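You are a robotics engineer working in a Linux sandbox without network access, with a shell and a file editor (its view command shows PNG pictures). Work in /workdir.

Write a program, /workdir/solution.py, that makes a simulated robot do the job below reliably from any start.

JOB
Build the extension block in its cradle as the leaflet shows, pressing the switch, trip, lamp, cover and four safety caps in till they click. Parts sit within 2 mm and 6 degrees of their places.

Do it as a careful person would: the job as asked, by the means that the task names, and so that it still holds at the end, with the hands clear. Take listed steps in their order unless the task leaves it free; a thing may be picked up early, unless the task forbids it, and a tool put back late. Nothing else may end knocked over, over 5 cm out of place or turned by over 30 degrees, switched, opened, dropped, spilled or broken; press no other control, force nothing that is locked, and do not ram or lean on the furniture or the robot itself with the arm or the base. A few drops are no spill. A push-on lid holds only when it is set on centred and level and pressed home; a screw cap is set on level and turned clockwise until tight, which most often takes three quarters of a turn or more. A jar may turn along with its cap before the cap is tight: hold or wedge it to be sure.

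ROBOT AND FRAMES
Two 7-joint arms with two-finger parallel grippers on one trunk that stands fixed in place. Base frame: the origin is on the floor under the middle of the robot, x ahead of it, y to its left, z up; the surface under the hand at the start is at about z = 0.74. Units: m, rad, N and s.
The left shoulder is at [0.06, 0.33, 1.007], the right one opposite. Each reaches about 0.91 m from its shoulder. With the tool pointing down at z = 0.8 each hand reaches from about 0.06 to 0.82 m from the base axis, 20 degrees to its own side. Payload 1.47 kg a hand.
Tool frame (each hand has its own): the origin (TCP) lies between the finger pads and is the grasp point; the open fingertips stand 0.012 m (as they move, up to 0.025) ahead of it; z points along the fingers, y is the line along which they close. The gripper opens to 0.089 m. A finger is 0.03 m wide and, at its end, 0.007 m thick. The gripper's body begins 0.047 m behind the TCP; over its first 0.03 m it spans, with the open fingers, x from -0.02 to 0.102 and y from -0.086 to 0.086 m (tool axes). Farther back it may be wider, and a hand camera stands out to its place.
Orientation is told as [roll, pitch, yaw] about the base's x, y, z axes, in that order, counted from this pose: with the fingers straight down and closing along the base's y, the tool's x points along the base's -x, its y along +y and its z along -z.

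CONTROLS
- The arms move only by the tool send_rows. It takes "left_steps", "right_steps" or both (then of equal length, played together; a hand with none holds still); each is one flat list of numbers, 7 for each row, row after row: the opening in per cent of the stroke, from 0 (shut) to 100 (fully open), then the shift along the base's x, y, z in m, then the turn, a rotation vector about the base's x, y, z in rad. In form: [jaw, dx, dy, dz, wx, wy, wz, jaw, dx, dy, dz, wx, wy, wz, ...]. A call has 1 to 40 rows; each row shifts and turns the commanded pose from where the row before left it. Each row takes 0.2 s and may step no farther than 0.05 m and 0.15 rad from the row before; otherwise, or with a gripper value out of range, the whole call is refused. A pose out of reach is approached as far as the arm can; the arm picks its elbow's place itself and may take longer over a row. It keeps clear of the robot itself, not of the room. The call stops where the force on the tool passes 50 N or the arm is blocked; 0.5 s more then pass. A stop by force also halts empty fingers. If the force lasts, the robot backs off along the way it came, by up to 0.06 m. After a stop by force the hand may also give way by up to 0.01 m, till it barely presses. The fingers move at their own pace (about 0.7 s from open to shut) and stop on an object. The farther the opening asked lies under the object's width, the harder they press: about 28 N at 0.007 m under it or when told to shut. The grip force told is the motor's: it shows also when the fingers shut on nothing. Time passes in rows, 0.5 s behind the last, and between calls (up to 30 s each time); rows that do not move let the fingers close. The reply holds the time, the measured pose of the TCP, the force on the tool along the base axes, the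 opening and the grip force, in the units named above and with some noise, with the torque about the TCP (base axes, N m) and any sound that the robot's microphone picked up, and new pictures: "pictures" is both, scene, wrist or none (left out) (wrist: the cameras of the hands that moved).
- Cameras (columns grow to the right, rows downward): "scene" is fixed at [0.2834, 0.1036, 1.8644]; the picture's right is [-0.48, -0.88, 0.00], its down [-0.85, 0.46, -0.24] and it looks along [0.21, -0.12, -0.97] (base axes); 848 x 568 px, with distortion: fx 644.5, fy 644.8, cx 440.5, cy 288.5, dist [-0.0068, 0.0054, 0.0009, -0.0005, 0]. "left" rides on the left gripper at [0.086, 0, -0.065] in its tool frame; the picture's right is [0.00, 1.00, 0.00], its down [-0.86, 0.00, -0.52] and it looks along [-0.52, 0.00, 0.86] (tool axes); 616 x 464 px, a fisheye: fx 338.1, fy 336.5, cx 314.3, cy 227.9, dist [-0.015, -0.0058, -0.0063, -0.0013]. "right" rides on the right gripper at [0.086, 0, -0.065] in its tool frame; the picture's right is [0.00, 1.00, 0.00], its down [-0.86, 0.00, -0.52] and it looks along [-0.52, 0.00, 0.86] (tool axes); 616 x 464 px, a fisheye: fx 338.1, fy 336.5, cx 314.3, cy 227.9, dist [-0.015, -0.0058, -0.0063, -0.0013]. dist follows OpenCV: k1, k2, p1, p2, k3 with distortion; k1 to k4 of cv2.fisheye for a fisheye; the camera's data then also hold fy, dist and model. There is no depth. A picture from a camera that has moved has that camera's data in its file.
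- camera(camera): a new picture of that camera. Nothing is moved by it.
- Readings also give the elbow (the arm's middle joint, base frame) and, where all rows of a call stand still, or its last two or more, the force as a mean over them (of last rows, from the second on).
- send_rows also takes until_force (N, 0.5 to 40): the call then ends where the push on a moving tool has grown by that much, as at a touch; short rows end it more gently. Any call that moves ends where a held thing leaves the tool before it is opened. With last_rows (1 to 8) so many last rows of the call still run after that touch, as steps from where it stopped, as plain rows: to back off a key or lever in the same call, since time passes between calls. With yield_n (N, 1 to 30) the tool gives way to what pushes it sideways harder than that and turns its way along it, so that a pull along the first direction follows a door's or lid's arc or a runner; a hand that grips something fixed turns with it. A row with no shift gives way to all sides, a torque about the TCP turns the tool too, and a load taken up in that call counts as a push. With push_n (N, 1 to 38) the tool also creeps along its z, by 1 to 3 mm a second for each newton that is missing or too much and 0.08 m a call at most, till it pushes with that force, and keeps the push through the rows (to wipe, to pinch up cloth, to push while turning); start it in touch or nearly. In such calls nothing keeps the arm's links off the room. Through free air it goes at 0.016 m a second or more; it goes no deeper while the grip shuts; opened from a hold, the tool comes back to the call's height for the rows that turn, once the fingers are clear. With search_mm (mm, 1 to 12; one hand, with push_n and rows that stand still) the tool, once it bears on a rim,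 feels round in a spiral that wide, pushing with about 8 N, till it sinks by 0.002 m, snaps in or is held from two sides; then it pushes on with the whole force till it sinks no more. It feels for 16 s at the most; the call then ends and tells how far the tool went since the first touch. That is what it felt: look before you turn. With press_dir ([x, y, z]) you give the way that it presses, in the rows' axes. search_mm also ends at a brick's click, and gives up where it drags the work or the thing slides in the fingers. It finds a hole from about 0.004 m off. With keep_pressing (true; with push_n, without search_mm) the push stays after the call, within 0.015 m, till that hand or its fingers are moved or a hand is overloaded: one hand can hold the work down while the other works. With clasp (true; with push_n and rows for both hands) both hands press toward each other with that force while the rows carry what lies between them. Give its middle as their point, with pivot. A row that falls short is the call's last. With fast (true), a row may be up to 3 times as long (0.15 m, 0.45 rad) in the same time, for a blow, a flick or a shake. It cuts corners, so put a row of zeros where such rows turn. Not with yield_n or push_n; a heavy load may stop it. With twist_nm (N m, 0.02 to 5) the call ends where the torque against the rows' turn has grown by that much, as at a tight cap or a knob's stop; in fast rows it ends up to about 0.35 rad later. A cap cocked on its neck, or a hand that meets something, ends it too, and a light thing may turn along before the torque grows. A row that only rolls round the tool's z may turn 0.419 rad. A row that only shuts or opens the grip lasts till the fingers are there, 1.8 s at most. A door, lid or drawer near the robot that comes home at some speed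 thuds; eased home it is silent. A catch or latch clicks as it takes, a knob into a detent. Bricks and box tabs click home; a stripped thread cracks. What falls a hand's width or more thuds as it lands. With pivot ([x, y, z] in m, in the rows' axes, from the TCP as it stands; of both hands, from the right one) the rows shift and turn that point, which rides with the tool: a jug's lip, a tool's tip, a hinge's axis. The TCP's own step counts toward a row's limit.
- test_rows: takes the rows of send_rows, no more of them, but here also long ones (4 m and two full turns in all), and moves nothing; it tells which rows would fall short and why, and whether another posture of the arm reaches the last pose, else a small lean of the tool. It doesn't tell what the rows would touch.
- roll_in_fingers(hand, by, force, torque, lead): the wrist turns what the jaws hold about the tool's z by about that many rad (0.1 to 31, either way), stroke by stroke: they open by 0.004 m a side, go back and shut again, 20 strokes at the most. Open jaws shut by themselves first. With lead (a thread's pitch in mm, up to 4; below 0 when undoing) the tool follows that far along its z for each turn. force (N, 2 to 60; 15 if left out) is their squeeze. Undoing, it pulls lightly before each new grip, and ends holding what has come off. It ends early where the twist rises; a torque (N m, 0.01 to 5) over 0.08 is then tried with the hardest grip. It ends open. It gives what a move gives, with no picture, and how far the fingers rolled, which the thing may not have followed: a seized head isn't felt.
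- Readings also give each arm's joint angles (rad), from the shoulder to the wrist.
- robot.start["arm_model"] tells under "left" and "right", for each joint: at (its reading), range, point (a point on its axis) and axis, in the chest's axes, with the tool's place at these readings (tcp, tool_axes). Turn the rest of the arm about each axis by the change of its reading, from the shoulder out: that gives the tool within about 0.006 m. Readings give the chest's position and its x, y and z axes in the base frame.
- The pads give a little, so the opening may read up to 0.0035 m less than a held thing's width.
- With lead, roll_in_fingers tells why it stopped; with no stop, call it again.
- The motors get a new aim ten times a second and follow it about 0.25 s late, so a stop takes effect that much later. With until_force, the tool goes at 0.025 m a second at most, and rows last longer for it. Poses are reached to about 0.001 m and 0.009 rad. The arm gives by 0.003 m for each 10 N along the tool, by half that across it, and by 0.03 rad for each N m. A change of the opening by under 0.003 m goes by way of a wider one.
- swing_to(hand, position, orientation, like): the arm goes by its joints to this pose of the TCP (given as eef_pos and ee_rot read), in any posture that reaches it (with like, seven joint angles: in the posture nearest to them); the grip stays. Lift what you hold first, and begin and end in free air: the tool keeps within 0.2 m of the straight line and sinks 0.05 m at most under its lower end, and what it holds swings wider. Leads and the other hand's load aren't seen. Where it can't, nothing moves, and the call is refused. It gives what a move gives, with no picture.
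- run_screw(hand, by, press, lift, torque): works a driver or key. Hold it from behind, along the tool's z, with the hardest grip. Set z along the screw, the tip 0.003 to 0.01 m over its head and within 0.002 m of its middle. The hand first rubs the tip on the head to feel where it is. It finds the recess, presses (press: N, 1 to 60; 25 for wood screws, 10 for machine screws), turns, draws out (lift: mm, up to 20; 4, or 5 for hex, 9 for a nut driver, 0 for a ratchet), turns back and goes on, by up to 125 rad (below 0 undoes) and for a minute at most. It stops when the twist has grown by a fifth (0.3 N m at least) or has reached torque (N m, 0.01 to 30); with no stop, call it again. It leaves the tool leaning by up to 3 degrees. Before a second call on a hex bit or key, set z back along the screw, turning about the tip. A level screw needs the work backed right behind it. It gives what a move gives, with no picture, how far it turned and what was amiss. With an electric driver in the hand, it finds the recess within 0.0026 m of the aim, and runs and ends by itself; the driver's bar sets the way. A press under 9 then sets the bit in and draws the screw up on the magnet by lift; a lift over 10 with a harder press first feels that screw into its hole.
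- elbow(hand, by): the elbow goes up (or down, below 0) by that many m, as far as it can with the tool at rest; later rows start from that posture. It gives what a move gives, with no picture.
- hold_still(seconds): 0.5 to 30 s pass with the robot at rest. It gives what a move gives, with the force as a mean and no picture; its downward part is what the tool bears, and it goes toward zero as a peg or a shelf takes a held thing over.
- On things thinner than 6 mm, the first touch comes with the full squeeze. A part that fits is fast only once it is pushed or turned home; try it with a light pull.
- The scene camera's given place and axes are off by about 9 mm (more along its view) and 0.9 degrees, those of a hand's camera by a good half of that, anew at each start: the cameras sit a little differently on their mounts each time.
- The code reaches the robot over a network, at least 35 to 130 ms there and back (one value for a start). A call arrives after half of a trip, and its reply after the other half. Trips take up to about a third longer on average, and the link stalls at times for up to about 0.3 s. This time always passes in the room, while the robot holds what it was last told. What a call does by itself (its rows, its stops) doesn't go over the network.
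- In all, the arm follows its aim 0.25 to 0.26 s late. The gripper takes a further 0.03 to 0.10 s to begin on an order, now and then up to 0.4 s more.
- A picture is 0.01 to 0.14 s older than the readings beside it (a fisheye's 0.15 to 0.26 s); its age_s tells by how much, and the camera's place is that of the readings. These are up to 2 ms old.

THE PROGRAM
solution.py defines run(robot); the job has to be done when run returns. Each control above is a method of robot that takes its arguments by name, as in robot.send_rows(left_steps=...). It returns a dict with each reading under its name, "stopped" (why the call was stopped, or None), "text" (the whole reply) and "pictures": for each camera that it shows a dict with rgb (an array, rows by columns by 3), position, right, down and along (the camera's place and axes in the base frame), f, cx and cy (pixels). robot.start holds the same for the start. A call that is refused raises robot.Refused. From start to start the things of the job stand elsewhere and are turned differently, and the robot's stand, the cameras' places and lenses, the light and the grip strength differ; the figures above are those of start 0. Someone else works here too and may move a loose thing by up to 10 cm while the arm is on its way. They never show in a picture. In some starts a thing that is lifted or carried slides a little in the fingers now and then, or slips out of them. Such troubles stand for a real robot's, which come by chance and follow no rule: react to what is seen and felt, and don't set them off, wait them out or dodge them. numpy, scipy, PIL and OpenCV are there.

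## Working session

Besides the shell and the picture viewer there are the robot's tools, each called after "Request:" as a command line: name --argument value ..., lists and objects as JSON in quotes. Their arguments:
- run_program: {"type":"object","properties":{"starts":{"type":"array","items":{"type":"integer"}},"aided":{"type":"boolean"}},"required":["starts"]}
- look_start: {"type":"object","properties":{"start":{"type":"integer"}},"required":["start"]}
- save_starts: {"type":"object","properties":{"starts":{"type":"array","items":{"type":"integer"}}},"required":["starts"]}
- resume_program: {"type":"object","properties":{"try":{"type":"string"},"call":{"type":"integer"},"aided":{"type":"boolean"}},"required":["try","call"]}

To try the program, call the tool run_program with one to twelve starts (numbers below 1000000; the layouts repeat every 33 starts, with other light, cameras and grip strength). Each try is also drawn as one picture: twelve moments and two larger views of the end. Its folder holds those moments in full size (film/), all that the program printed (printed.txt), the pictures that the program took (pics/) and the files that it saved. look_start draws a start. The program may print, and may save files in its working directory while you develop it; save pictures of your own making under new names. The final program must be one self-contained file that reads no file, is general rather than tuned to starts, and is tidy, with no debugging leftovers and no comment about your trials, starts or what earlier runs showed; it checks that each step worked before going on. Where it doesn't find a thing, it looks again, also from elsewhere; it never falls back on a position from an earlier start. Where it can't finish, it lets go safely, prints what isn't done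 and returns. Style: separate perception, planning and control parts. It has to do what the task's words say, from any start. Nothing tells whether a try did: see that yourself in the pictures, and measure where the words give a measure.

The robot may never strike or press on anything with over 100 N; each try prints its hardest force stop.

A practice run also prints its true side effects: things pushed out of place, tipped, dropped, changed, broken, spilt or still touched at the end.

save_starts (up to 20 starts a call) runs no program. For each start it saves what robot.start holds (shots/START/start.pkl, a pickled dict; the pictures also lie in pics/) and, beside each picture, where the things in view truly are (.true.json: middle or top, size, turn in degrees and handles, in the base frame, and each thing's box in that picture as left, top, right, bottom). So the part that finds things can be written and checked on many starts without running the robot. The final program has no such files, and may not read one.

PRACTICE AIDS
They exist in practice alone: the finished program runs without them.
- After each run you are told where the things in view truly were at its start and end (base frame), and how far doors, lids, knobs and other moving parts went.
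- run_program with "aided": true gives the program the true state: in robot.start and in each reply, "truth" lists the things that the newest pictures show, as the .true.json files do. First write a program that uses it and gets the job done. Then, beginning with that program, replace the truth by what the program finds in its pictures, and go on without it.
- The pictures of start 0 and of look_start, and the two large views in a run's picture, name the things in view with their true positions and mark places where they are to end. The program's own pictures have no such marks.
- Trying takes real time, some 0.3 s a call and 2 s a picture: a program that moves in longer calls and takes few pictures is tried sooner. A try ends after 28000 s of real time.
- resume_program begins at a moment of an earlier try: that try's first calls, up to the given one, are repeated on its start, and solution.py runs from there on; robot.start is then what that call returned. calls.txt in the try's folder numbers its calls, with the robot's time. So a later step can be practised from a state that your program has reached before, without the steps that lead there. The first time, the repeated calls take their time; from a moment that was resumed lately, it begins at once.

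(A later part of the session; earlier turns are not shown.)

```bash
cd /workdir; ls -la . src dev v 2>/dev/null | head -120; wc -l src/*.py; cat build.py
```

```text
.:
total 84
drwxr-xr-x  9 agent agent  4096 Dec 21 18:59 .
drwxr-xr-x 22 root  root   4096 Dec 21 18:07 ..
-rw-r--r--  1 agent agent   192 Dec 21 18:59 build.py
drwxr-xr-x  2 agent agent  4096 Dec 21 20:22 dev
-rw-r--r--  1 agent agent   882 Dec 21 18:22 mont.py
drwxr-xr-x  2 agent agent  4096 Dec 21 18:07 pics
drwxr-xr-x 26 agent agent  4096 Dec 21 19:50 runs
drwxr-xr-x 42 agent agent  4096 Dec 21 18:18 shots
-rw-r--r--  1 agent agent 32778 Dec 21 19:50 solution.py
drwxr-xr-x  2 agent agent  4096 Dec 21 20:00 src
drwxr-xr-x  3 agent agent  4096 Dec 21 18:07 start0
-rw-r--r--  1 agent agent   256 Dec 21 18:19 tr.py
drwxr-xr-x  2 agent agent  4096 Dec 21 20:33 v

dev:
total 22004
drwxr-xr-x 2 agent agent     4096 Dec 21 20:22 .
drwxr-xr-x 9 agent agent     4096 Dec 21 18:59 ..
-rw-r--r-- 1 agent agent     1504 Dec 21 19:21 b1.py
-rw-r--r-- 1 agent agent      839 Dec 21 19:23 b2.py
-rw-r--r-- 1 agent agent     2715 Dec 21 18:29 ba.py
-rw-r--r-- 1 agent agent      419 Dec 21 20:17 bad.py
-rw-r--r-- 1 agent agent      418 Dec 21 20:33 bad2.py
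-rw-r--r-- 1 agent agent      658 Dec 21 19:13 c1.py
-rw-r--r-- 1 agent agent      521 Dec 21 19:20 c2.py
-rw-r--r-- 1 agent agent     3142 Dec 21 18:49 cal.pkl
-rw-r--r-- 1 agent agent     2021 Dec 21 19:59 cal0.py
-rw-r--r-- 1 agent agent     3342 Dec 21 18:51 cal2.pkl
-rw-r--r-- 1 agent agent     8823 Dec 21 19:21 cal3.pkl
-rw-r--r-- 1 agent agent 14805679 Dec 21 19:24 col.pkl
-rw-r--r-- 1 agent agent     2124 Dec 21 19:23 col1.py
-rw-r--r-- 1 agent agent      554 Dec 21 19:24 col2.py
-rw-r--r-- 1 agent agent     1529 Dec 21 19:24 col3.py
-rw-r--r-- 1 agent agent     1124 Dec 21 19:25 col4.py
-rw-r--r-- 1 agent agent  7497608 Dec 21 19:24 colA.npy
-rw-r--r-- 1 agent agent     2400 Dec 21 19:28 core.py
-rw-r--r-- 1 agent agent      248 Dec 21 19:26 d0.py
-rw-r--r-- 1 agent agent      765 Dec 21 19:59 d1.py
-rw-r--r-- 1 agent agent     1541 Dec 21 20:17 d2.py
-rw-r--r-- 1 agent agent      736 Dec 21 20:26 d3.py
-rw-r--r-- 1 agent agent      999 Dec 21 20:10 d4.py
-rw-r--r-- 1 agent agent     1313 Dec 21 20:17 d5.py
-rw-r--r-- 1 agent agent     1465 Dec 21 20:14 d6.py
-rw-r--r-- 1 agent agent     1006 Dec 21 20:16 d7.py
-rw-r--r-- 1 agent agent     3055 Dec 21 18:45 dimfit.py
-rw-r--r-- 1 agent agent     1080 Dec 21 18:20 e1.py
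-rw-r--r-- 1 agent agent      999 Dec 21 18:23 e2.py
-rw-r--r-- 1 agent agent     3631 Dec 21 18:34 e3.py
-rw-r--r-- 1 agent agent     1108 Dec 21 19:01 e4.py
-rw-r--r-- 1 agent agent     1724 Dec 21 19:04 e5.py
-rw-r--r-- 1 agent agent     4124 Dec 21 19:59 e6.py
-rw-r--r-- 1 agent agent     8540 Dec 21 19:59 e7.py
-rw-r--r-- 1 agent agent     1018 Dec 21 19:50 e8.py
-rw-r--r-- 1 agent agent      816 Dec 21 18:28 geo.py
-rw-r--r-- 1 agent agent      618 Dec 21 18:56 k1.py
-rw-r--r-- 1 agent agent      622 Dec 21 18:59 k2.py
-rw-r--r-- 1 agent agent      731 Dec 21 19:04 k3.py
-rw-r--r-- 1 agent agent      144 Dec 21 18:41 logs.py
-rw-r--r-- 1 agent agent     1430 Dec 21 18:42 ortho0.py
-rw-r--r-- 1 agent agent     1318 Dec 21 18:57 ortho1.py
-rw-r--r-- 1 agent agent      510 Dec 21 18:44 t1.py
-rw-r--r-- 1 agent agent     1881 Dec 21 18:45 t2.py
-rw-r--r-- 1 agent agent      597 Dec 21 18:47 t3.py
-rw-r--r-- 1 agent agent     1216 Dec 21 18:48 t4.py
-rw-r--r-- 1 agent agent     1418 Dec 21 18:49 t5.py
-rw-r--r-- 1 agent agent     1268 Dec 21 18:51 t6.py
-rw-r--r-- 1 agent agent     3699 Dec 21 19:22 t7.py
-rw-r--r-- 1 agent agent     1784 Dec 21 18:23 xlib.py

src:
total 88
drwxr-xr-x 2 agent agent 4096 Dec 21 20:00 .
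drwxr-xr-x 9 agent agent 4096 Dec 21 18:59 ..
-rw-r--r-- 1 agent agent 9580 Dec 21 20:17 10_geometry.py
-rw-r--r-- 1 agent agent 6876 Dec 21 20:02 20_models.py
-rw-r--r-- 1 agent agent 4905 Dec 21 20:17 25_kinds.py
-rw-r--r-- 1 agent agent 8620 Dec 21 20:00 30_view.py
-rw-r--r-- 1 agent agent 4765 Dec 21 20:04 35_colour.py
-rw-r--r-- 1 agent agent 6007 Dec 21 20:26 40_fit.py
-rw-r--r-- 1 agent agent 9797 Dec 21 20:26 45_search.py
-rw-r--r-- 1 agent agent 4533 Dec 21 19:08 50_arm.py
-rw-r--r-- 1 agent agent 3274 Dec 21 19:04 70_hand.py

v:
total 14172
drwxr-xr-x 2 agent agent    4096 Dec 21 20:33 .
drwxr-xr-x 9 agent agent    4096 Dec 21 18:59 ..
-rw-r--r-- 1 agent agent 1398195 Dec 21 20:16 a.png
-rw-r--r-- 1 agent agent 1447020 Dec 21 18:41 b.png
-rw-r--r-- 1 agent agent 1557765 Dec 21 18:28 c.png
-rw-r--r-- 1 agent agent  129593 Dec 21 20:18 h1.pkl
-rw-r--r-- 1 agent agent  190215 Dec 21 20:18 h2.pkl
-rw-r--r-- 1 agent agent 3207394 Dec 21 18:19 m0.png
-rw-r--r-- 1 agent agent 3223507 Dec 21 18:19 m1.png
-rw-r--r-- 1 agent agent 3237946 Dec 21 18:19 m2.png
-rw-r--r-- 1 agent agent   17117 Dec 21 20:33 o.txt
-rw-r--r-- 1 agent agent    7870 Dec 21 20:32 o1.txt
-rw-r--r-- 1 agent agent    9247 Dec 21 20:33 o2.txt
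-rw-r--r-- 1 agent agent    3189 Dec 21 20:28 stock_009_start0.pkl
-rw-r--r-- 1 agent agent    3189 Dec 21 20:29 stock_009_start4.pkl
-rw-r--r-- 1 agent agent    3189 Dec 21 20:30 stock_009_start9.pkl
-rw-r--r-- 1 agent agent    3189 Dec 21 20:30 stock_010_start1.pkl
-rw-r--r-- 1 agent agent    3189 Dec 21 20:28 stock_010_start10.pkl
-rw-r--r-- 1 agent agent    3010 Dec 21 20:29 stock_010_start14.pkl
-rw-r--r-- 1 agent agent    3189 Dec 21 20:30 stock_010_start21.pkl
-rw-r--r-- 1 agent agent    3189 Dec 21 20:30 stock_010_start23.pkl
-rw-r--r-- 1 agent agent    3189 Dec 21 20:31 stock_010_start26.pkl
-rw-r--r-- 1 agent agent    3189 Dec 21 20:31 stock_010_start3.pkl
-rw-r--r-- 1 agent agent    3189 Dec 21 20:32 stock_010_start30.pkl
-rw-r--r-- 1 agent agent    3189 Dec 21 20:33 stock_010_start31.pkl
-rw-r--r-- 1 agent agent    3189 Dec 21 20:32 stock_010_start7.pkl
  218 src/10_geometry.py
  109 src/20_models.py
   84 src/25_kinds.py
  176 src/30_view.py
   89 src/35_colour.py
  118 src/40_fit.py
  170 src/45_search.py
   93 src/50_arm.py
   94 src/70_hand.py
 1151 total
import glob,sys
files=sorted(glob.glob('/workdir/src/*.py'))+['/workdir/'+a for a in sys.argv[1:]]
open('/workdir/solution.py','w').write(''.join(open(f).read() for f in files).rstrip()+'\n')
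```

```bash
cd /workdir; cat src/00*.py src/10_geometry.py src/20_models.py src/25_kinds.py
```

```text
import functools
import itertools
import math

import cv2
import numpy as np
from scipy.spatial import ConvexHull
from scipy.spatial.transform import Rotation

cv2.setNumThreads(1)

# ======================================================================================
# Geometry: poses (4 x 4 matrices) and shapes made of convex solids
# ======================================================================================

MM = 0.001
X, Y, Z = np.eye(3)


def pose_of(rotation=None, position=(0, 0, 0)):
    pose = np.eye(4)
    if rotation is not None:
        pose[:3, :3] = rotation
    pose[:3, 3] = position
    return pose


def turn(vector):
    """Rotation matrix of a rotation vector."""
    return cv2.Rodrigues(np.asarray(vector, float))[0]


def turn_between(start, end):
    """Rotation vector (outer axes) that takes the attitude of one pose to another's."""
    return Rotation.from_matrix(end[:3, :3] @ start[:3, :3].T).as_rotvec()


def inverse(pose):
    return pose_of(pose[:3, :3].T, -pose[:3, 3] @ pose[:3, :3])


def apply(pose, points):
    return points @ pose[:3, :3].T + pose[:3, 3]


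def apply_all(poses, points):
    """The points (one set, or one for each pose) under each of many poses."""
    return points @ np.swapaxes(poses[:, :3, :3], 1, 2) + poses[:, None, :3, 3]


def shifted(pose, shift):
    moved = pose.copy()
    moved[..., :3, 3] += shift
    return moved


def nudged(pose, step):
    """The pose shifted by step[:3] and turned about its own origin by step[3:]."""
    return pose_of(turn(step[3:]) @ pose[:3, :3], pose[:3, 3] + step[:3])


def step_between(start, end):
    return np.r_[end[:3, 3] - start[:3, 3], turn_between(start, end)]


def norm(vectors):
    return np.sqrt(np.sum(np.square(vectors), axis=-1))


def unit(vectors):
    return vectors / np.maximum(norm(vectors), 1e-12)[..., None]


def perpendicular(direction):
    return unit(np.cross(direction, np.eye(3)[np.argmin(np.abs(direction))]))


def shortest_turn(start, end):
    """Smallest rotation that takes one unit vector to another."""
    axis = np.cross(start, end)
    angle = np.arctan2(norm(axis), start @ end)
    return turn(angle * (unit(axis) if norm(axis) > 1e-9 else perpendicular(start)))


class Solid:
    """A convex solid of one colour; its corners are given in millimetres."""

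    def __init__(self, colour, corners):
        self.colour = colour
        self.corners = np.asarray(corners, float) * MM
        hull = ConvexHull(self.corners)
        alike = hull.equations[:, :3] @ hull.equations[:, :3].T > 1 - 1e-7
        first, face_of = np.unique(alike.argmax(axis=1), return_inverse=True)
        self.planes = hull.equations[first]
        self.edges = [(*self.corners[np.delete(hull.simplices[a], k)], face_of[a], face_of[b])
                      for a, neighbours in enumerate(hull.neighbors)
                      for k, b in enumerate(neighbours) if face_of[a] < face_of[b]]

    def covers(self, points):
        """Which points lie over or under the solid's bounding box."""
        return ((points[..., :2] > self.corners[:, :2].min(axis=0))
                & (points[..., :2] < self.corners[:, :2].max(axis=0))).all(axis=-1)

    def skin(self, pitch):
        """Rows of (point, normal, area), spread evenly over the faces."""
        rows = []
        for plane in self.planes:
            face = self.corners[np.abs(self.corners @ plane[:3] + plane[3]) < 1e-6]
            along = unit(face[1:] - face[0])[np.argmin(norm(face[1:] - face[0]))]
            axes = np.array([along, np.cross(plane[:3], along)])
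            flat = (face - face[0]) @ axes.T
            low, size = flat.min(axis=0), np.ptp(flat, axis=0)
            counts = np.ceil(size / pitch - 0.01).astype(int).clip(1)
            grid = np.array(list(itertools.product(*[(np.arange(n) + 0.5) / n for n in counts])))
            points = face[0] + (low + grid * size) @ axes
            for point in points[(points @ self.planes[:, :3].T + self.planes[:, 3]).max(axis=1) < 1e-6]:
                rows.append([*point, *plane[:3], np.prod(size / counts)])
        return np.array(rows)


def box(colour, x, y, z, taper=(0, 0)):
    """A box; a plain number is a centred size, a pair a range. The top may be drawn in."""
    x, y = [(-s / 2, s / 2) if np.isscalar(s) else s for s in (x, y)]
    return Solid(colour, [(x[i] + (1 - 2 * i) * k * taper[0], y[j] + (1 - 2 * j) * k * taper[1], z[k])
                          for i, j, k in itertools.product((0, 1), repeat=3)])


def rod(colour, profile, at=(0, 0), sides=20, axis="z"):
    """A round solid from (height, diameter) pairs along the z or x axis."""
    angles = (np.arange(sides) + 0.5) * 2 * np.pi / sides
    scale = 1 / (1 + np.cos(np.pi / sides))
    corners = np.array([(at[0] + d * scale * np.cos(a), at[1] + d * scale * np.sin(a), h)
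                        for h, d in profile for a in angles])
    return Solid(colour, corners if axis == "z" else corners[:, [2, 0, 1]])


class Shape:
    """A union of solids, sampled along its edges and over its skin."""

    def __init__(self, solids, pitch=2.5):
        self.solids = solids
        self.pitch = pitch * MM
        self.planes = np.vstack([s.planes for s in solids])
        self.first_plane = np.cumsum([0] + [len(s.planes) for s in solids[:-1]])
        self.corners = np.vstack([s.corners for s in solids])
        self.low, self.high = self.corners.min(axis=0), self.corners.max(axis=0)
        self.radius = norm(self.corners).max()
        self.middle, self.size = (self.low + self.high) / 2, self.high - self.low
        self.colours = sorted({s.colour for s in solids})
        self._sample_edges()
        self._sample_skin()
        self.probes = np.vstack([self.corners, self.edge_points])

    def _sample_edges(self):
        points, tangents, faces = [], [], []
        for solid, first in zip(self.solids, self.first_plane):
            for start, end, a, b in solid.edges:
                count = max(1, round(norm(end - start) / self.pitch))
                for share in (np.arange(count) + 0.5) / count:
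                    points.append(start + share * (end - start))
                    tangents.append(unit(end - start))
                    faces.append((first + a, first + b))
        points, tangents, faces = np.array(points), np.array(tangents), np.array(faces)
        normals = self.planes[faces, :3]
        angles = (np.arange(24) + 0.5) * np.pi / 12
        ring = (np.cos(angles)[:, None] * normals[:, None, 0]
                + np.sin(angles)[:, None] * np.cross(tangents, normals[:, 0])[:, None])
        free = np.array([self.distance(points + 0.05 * MM * ring[:, k]) > 0 for k in range(len(angles))]).T
        crease = (free.sum(axis=1) >= 3) & (free.sum(axis=1) != len(angles) // 2)
        smooth = np.sum(normals[:, 0] * normals[:, 1], axis=1) > 0.84
        keep = crease | (smooth & (free.sum(axis=1) >= len(angles) // 2))
        self.edge_points, self.edge_tangents, self.edge_faces = points[keep], tangents[keep], faces[keep]
        self.edge_normals, self.edge_smooth = normals[keep], smooth[keep]
        self.edge_outward = unit(np.sum(ring * free[..., None], axis=1))[keep]

    def _sample_skin(self):
        skins = [s.skin(self.pitch) for s in self.solids]
        colours = np.concatenate([[s.colour] * len(skin) for s, skin in zip(self.solids, skins)])
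        skin = np.vstack(skins)
        keep = self.distance(skin[:, :3] + 0.02 * MM * skin[:, 3:6]) > 0
        self.skin_points, self.skin_normals, self.skin_areas = skin[keep, :3], skin[keep, 3:6], skin[keep, 6]
        self.skin_colours = colours[keep]

    def distance(self, points):
        """Signed distance of points from the shape (never too large)."""
        heights = points @ self.planes[:, :3].T + self.planes[:, 3]
        return np.maximum.reduceat(heights, self.first_plane, axis=1).min(axis=1)

    def crosses(self, eye, points, until=1.0):
        """Whether the line from the eye to each point (`until` times as far) meets the shape."""
        height = (self.planes[:, :3] @ eye + self.planes[:, 3]).astype(np.float32)
        rate = (points - eye).astype(np.float32) @ self.planes[:, :3].T.astype(np.float32)
        rate[rate == 0] = 1e-12
        share = -height / rate
        enters = np.maximum.reduceat(np.where(rate < 0, share, 0), self.first_plane, axis=1)
        leaves = np.minimum.reduceat(np.where(rate > 0, share, until), self.first_plane, axis=1)
        return (np.maximum(enters, 0) < np.minimum(leaves, until)).any(axis=1)

    def gap_to(self, points, limit):
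        """Least distance of the points from the shape, `limit` at the most."""
        near = points[((points > self.low - limit) & (points < self.high + limit)).all(axis=1)]
        return min(limit, self.distance(near).min()) if len(near) else limit


def clearance(bodies, obstacles, limit=0.02):
    """Least gap between two lists of (shape, pose), `limit` at the most."""
    for (shape, pose), (other, other_pose) in itertools.product(bodies, obstacles):
        if norm(pose[:3, 3] - other_pose[:3, 3]) < shape.radius + other.radius + limit:
            relative = inverse(other_pose) @ pose
            corners = apply(relative, shape.corners)
            if (corners.min(axis=0) < other.high + limit).all() and (corners.max(axis=0) > other.low - limit).all():
                limit = min(other.gap_to(apply(relative, shape.probes), limit),
                            shape.gap_to(apply(inverse(relative), other.probes), limit))
                if limit < 0:
                    break
    return limit


# ======================================================================================
# What the things look like (millimetres, z up from each thing's foot)
# ======================================================================================

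(MAT, WOOD, PAD, BLUE, BLACK, SLATE, GREY, WHITE,
 ORANGE, BRASS, YELLOW, RED, GREEN, HOLE) = range(14)
BOTH = (-1, 1)


def pocket(x, y, length, width, top, wall=1.9):
    """The four chamfered walls of a pocket in the lower shell."""
    signs = np.array([(-1, -1), (1, -1), (1, 1), (-1, 1), (-1, -1)])
    outer = np.array([x, y]) + signs * np.array([length, width]) / 2
    inner = outer - signs * wall
    return [Solid(BLUE, [(*ring[k], z) for k in (i, i + 1)
                         for ring, z in ((outer, FLOOR), (outer, top), (inner, FLOOR), (inner, top - 1.75))])
            for i in range(4)]


FLOOR = 2.5
OUTLETS = (-22, 18, 58, 98)
SHELL = Shape(
    [box(BLUE, 264, 58, (0, FLOOR)), box(BLUE, (129.5, 132), 58, (0, 15)), box(BLUE, (-132, -129.5), 58, (0, 3.8))]
    + [box(BLUE, 264, sorted((26.5 * s, 29 * s)), (0, 15)) for s in BOTH]
    + [box(BLUE, (-132, -129.5), sorted((8.3 * s, 29 * s)), (0, 15)) for s in BOTH]
    + [box(BLUE, (x - 6, x + 6), sorted((24.1 * s, 26.1 * s)), (FLOOR, 19)) for s in BOTH for x in (-104, 122)]
    + pocket(-112.9, 0, 18.4, 28.6, 6) + pocket(-87, 0, 24.6, 34.6, 7.2) + pocket(-57, -11, 20.6, 22.6, 7.2)
    + [rod(BLUE, [(FLOOR, 14.9), (10.1, 14.9)], at=(-57, 14))]
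    + [wall for s in BOTH for wall in pocket(38, 9.5 * s, 160.5, 7.35, 9.7)]
    + [wall for s in BOTH for x in OUTLETS for wall in pocket(x, 19.5 * s, 18.8, 9.25, 9.1)], pitch=5)
SHELL_BULK = Shape([box(BLUE, 264, 58, (0, 15))], pitch=6)

# The board with the cradle and the holders, in the frame of the shell that lies in it.
TABLE_TOP, BOARD_THICKNESS = 0.74, 9
BOARD = Shape(
    [box(WOOD, 780, (-56, 179), (-BOARD_THICKNESS, 0)), box(PAD, 184, (62, 140), (-1, 0.2)),
     rod(WOOD, [(0, 21), (8, 21)], at=(-345, 42), sides=12), box(WOOD, (-245.5, -225.5), (-39.5, -6.5), (0, 4))]
    + [box(WOOD, (x - 13, x + 13), (y - 17, y + 17), (0, 12)) for x, y in ((205, -23), (271, -23), (337, -23), (205, 42))]
    + [box(WOOD, sorted((34 * s, 50 * s)), sorted((y + 1.9 * t, y + 7 * t)), (0, 5))
       for s in BOTH for t in BOTH for y in (80, 122)]
    + [box(WOOD, sorted((x * s, 142.4 * s)), sorted((y * t, 39.3 * t)), (0, 6.5))
       for s in BOTH for t in BOTH for x, y in ((132.4, 14), (113, 29.4))], pitch=6)

BOARD_TOP = TABLE_TOP + BOARD_THICKNESS * MM
BOARD_SLAB, BOARD_PAD = BOARD.solids[:2]

# The leaflet on its stand, from the middle of its lower edge.
LEAFLET = Shape([Solid(WHITE, [(210 * s, y, z) for s in BOTH for y, z in ((0, 0), (0, 6), (147, 261), (160, 0))])], pitch=30)
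LEAFLET_FOOT = Shape([Solid(WHITE, [(210 * s, y, z) for s in BOTH for y, z in ((0, 0), (0, 6), (14, 30), (15, 0))]),
                      box(MAT, 420, (-20, 0), (0, 0.1))], pitch=8)

RAIL = Shape([box(BRASS, 155.6, 3.3, (0, 11.2))]
             + [box(BRASS, (x - 5, x + 5), sorted((1.5 * s, 3 * s)), (7.9, 14))
                for x in (-60, -20, 20, 60) for s in BOTH], pitch=3)
TERMINAL = Shape([box(WHITE, 14.1, 24, (0, 12.9))]
                 + [rod(BRASS, [(12.9, 3.9), (14, 3.9)], at=(3 * s, 5 * t), sides=12) for s in BOTH for t in BOTH]
                 + [rod(HOLE, [(-7.15, 3.4), (7.15, 3.4)], at=(5 * s, 5.9), sides=12, axis="x") for s in BOTH], pitch=2)
ENTRY = Shape([box(SLATE, 3.25, 15, (0, 17.4)), rod(HOLE, [(-4.35, 7.6), (4.35, 7.6)], at=(0, 8.6), sides=12, axis="x")]
              + [box(SLATE, sorted((1.625 * s, 4.25 * s)), 21.6, (0, 17.4)) for s in BOTH], pitch=2)
SWITCH = Shape([box(BLACK, 19.6, 29.6, (0, 24.7)), box(RED, 17.3, 26.3, (24.7, 29.7)),
                box(RED, 17.3, 26.3, (29.7, 31.7), taper=(2.2, 2.2))])
TRIP = Shape([box(BLACK, 15.6, 17.6, (0, 24.5)), rod(YELLOW, [(24.5, 9.1), (30.6, 9.1), (32, 6)], sides=16)], pitch=2)
LAMP = Shape([rod(GREEN, [(0, 9.2), (24.7, 9.2)], sides=16),
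              rod(GREEN, [(24.7, 7.5), (29.2, 7.5), (31.4, 4.3)], sides=16)], pitch=2)
INSERT = Shape([box(GREY, 34.1, 45.2, (15.1, 24.5)), box(GREY, 29.2, 39.4, (24.5, 27.9))]
               + [box(GREY, 13.8, sorted((17.4 * s, 21.8 * s)), (0, 15.1)) for s in BOTH]
               + [rod(HOLE, [(15, 6.4), (28, 6.4)], at=(0, 9.5 * s), sides=12) for s in BOTH], pitch=3)
CAP = Shape([rod(ORANGE, [(11.6, 29.8), (12.7, 29.8)], sides=28), box(ORANGE, 6.8, 23.8, (12.7, 25))]
            + [rod(ORANGE, [(0, 2.4), (1.5, 4.2), (11.6, 4.2)], at=(0, 9.4 * s), sides=12) for s in BOTH], pitch=2)
COVER = Shape([box(WHITE, x, 58.4, (13.6, 15.6))
               for x in ((-132.2, -95.9), (-78.1, -37.1), (-6.9, 2.9), (33.1, 42.9), (73.1, 82.9), (113.1, 132.2))]
              + [box(WHITE, x, sorted((y * s, 29.2 * s)), (z, 15.6)) for s in BOTH
                 for x, y, z in ((264.4, 20.1, 13.6), ((-95.9, -78.1), 13.35, 13.6), (264.4, 26.7, 0))]
              + [box(WHITE, sorted((129.7 * s, 132.2 * s)), 58.4, (0, 15.6)) for s in BOTH]
              + [rod(HOLE, [(13.5, d), (15.7, d)], at=(-57, y), sides=12) for y, d in ((14, 8.3), (-11, 9.6))], pitch=5)

# One finger: y outward from the face of its pad, z back from its tip (negative).
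FINGER = Shape([box(BLACK, 29.2, (0.2, 2.3), (-37.9, -0.2)), box(BLACK, 31.4, (2.3, 7.35), (-39, -1.3)),
                box(BLACK, 16.5, (7.35, 13.8), (-36, -10.3))], pitch=2)
KNUCKLE = Shape([Solid(BLACK, [(x * s, y, z) for s in BOTH for x, y, z in (
    (14, 2, -38), (14, 15, -36), (12, 38, -52), (8, 60, -64), (8, 60, -92), (14, 2, -70))])], pitch=8)
# The gripper's body with its camera and plug, and the wrist behind it, in the tool frame.
PALM = Shape([Solid(WHITE, [(x * s, y * t, z) for s in BOTH for t in BOTH
                            for x, y, z in ((21, 45, -47), (30, 52, -65), (38, 52, -100), (38, 42, -150))]),
              Solid(BLACK, [(x, 15 * s, z) for s in BOTH
                            for x, z in ((72, -76), (98, -65), (110, -92), (84, -104))]),
              Solid(BLACK, [(x, 6 * s, z) for s in BOTH for x, z in ((30, -112), (30, -132), (80, -80), (80, -104))]),
              box(BLACK, (-58, -30), 46, (-130, -82)), rod(WHITE, [(-290, 96), (-150, 84)], sides=8)], pitch=10)


def fingertip_lead(opening):
    """How far the linkage puts the fingertips ahead of the tool's origin at an opening."""
    return np.sqrt(0.055 ** 2 - (opening / 2 - 0.009) ** 2) - 0.0299


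def finger_poses(opening):
    """The two fingers' poses in the tool frame."""
    return [pose_of(np.diag([s, s, 1.0]), (0, s * opening / 2, fingertip_lead(opening))) for s in BOTH]


def jaws(tool, opening):
    """The moving bodies of a gripper at a pose."""
    return [(shape, tool @ pose) for shape in (FINGER, KNUCKLE) for pose in finger_poses(opening)]


def gripper(tool, opening):
    return jaws(tool, opening) + [(PALM, tool)]


# ======================================================================================
# The parts of the job, in the leaflet's order, and where they belong in the shell
# ======================================================================================


class Kind:
    """One sort of part: its shape, the ways in which it can lie, and its seats."""

    DIRECTIONS = unit(np.array([p for p in itertools.product(range(-4, 5), repeat=3) if np.abs(p).max() == 4], float))
    INSIDE, AROUND = 96, 24

    def __init__(self, name, shape, seats=(), tips=(), symmetry=2, reversible=False, clicks=False):
        self.name, self.shape, self.clicks = name, shape, clicks
        self.seats = [pose_of(position=np.array(seat) * MM) for seat in seats]
        self.round = symmetry > 2
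        self.twins = np.array([self._about_middle(turn(Z * 2 * np.pi * k / symmetry) @ turn(X * np.pi * flip))
                               for flip in range(1 + reversible) for k in range(symmetry)])
        self.lookalikes = [self._about_middle(rotation) for rotation in Rotation.create_group("O").as_matrix()
                           if (np.abs(np.abs(rotation) @ shape.size / shape.size - 1) < 0.25).all()]
        self.rests = np.array([self._rest(np.radians([*tip, 0])) for tip in ((0, 0), *tips)])

    def _about_middle(self, rotation):
        return pose_of(rotation, self.shape.middle - rotation @ self.shape.middle)

    def _rest(self, tip):
        """The part on the level z = 0, tipped about like that, with its middle over the origin."""
        faces = ConvexHull(self.shape.corners).equations
        face = faces[np.argmin(faces[:, :3] @ turn(tip)[2])]
        rotation = shortest_turn(turn(tip) @ face[:3], -Z) @ turn(tip)
        return pose_of(rotation, [*(-rotation @ self.shape.middle)[:2], -face[3]])

    def aspects(self):
        """For each of many directions: points over what is seen and round it, their colours, and the area."""
        return [np.array(column) for column in zip(*map(self._aspect, self.DIRECTIONS))]

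    def _aspect(self, direction):
        shape = self.shape
        seen = np.flatnonzero(shape.skin_normals @ direction > 0.01)
        seen = seen[~shape.crosses(direction, shape.skin_points[seen] + 0.05 * MM * shape.skin_normals[seen])]
        seen = seen[np.argsort(shape.skin_colours[seen] + 0.618 * seen % 1)]
        sums = np.cumsum(shape.skin_areas[seen] * (shape.skin_normals[seen] @ direction))
        seen = seen[np.searchsorted(sums, (np.arange(self.INSIDE) + 0.5) / self.INSIDE * sums[-1])]
        axes = np.array([perpendicular(direction), np.cross(direction, perpendicular(direction))])
        hull = shape.corners[ConvexHull(shape.corners @ axes.T).vertices]
        sides = np.roll(hull, -1, axis=0) - hull
        ends = np.cumsum(norm(sides @ axes.T))
        places = (np.arange(self.AROUND) + 0.5) / self.AROUND * ends[-1]
        side = np.searchsorted(ends, places)
        around = hull[side] + sides[side] * (1 - (ends[side] - places) / norm(sides[side] @ axes.T))[:, None]
        around += 0.004 * unit(np.cross(sides[side], direction))
        return (np.vstack([shape.skin_points[seen], around]).astype(np.float32),
                np.r_[shape.skin_colours[seen], np.full(self.AROUND, shape.solids[0].colour)], sums[-1])

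    def centre(self, pose):
        return apply(pose, self.shape.middle)

    def overlaps(self, pose, other):
        local = apply(inverse(pose), self.centre(other)) - self.shape.middle
        return (np.abs(local) < self.shape.size / 2 + 0.005).all()

    def offset(self, pose, goal):
        """Distance and angle between two poses of the part, its symmetry allowed for."""
        likeness = (np.sum(pose[:3, :3] * (goal @ self.twins)[:, :3, :3], axis=(1, 2)).max() - 1) / 2
        angle = np.arccos(np.clip(pose[:3, 2] @ goal[:3, 2] if self.round else likeness, -1, 1))
        return norm(self.centre(pose) - self.centre(goal)), angle


SHELL_KIND = Kind("shell", SHELL_BULK)
LEAFLET_KIND = Kind("leaflet", LEAFLET_FOOT, symmetry=1)
ANY_SIDE = ((90, 0), (0, 90), (180, 0))
KINDS = [
    Kind("contact rail", RAIL, [(38, 9.5 * s, FLOOR) for s in BOTH], ((80, 0), (180, 0))),
    Kind("terminal block", TERMINAL, [(-113, 0, FLOOR)], ANY_SIDE),
    Kind("cord entry", ENTRY, [(-130.75, 0, 3.8)], ANY_SIDE[:2], reversible=True),
    Kind("switch", SWITCH, [(-87, 0, FLOOR)], ANY_SIDE, clicks=True),
    Kind("trip", TRIP, [(-57, -11, FLOOR)], ANY_SIDE[:2], clicks=True),
    Kind("lamp", LAMP, [(-57, 14, FLOOR)], ((0, 90),), symmetry=12, clicks=True),
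    Kind("outlet insert", INSERT, [(x, 0, FLOOR) for x in OUTLETS], ((90, 0), (0, 55), (180, 0))),
    Kind("cover", COVER, [(0, 0, 15)], ((90, 0), (-90, 0), (180, 0)), symmetry=1, clicks=True),
    Kind("safety cap", CAP, [(x, 0, 21.5) for x in OUTLETS], ((0, 39), (0, 132), (102, 0), (180, 0)), clicks=True),
]

cat: 'src/00*.py': No such file or directory
```

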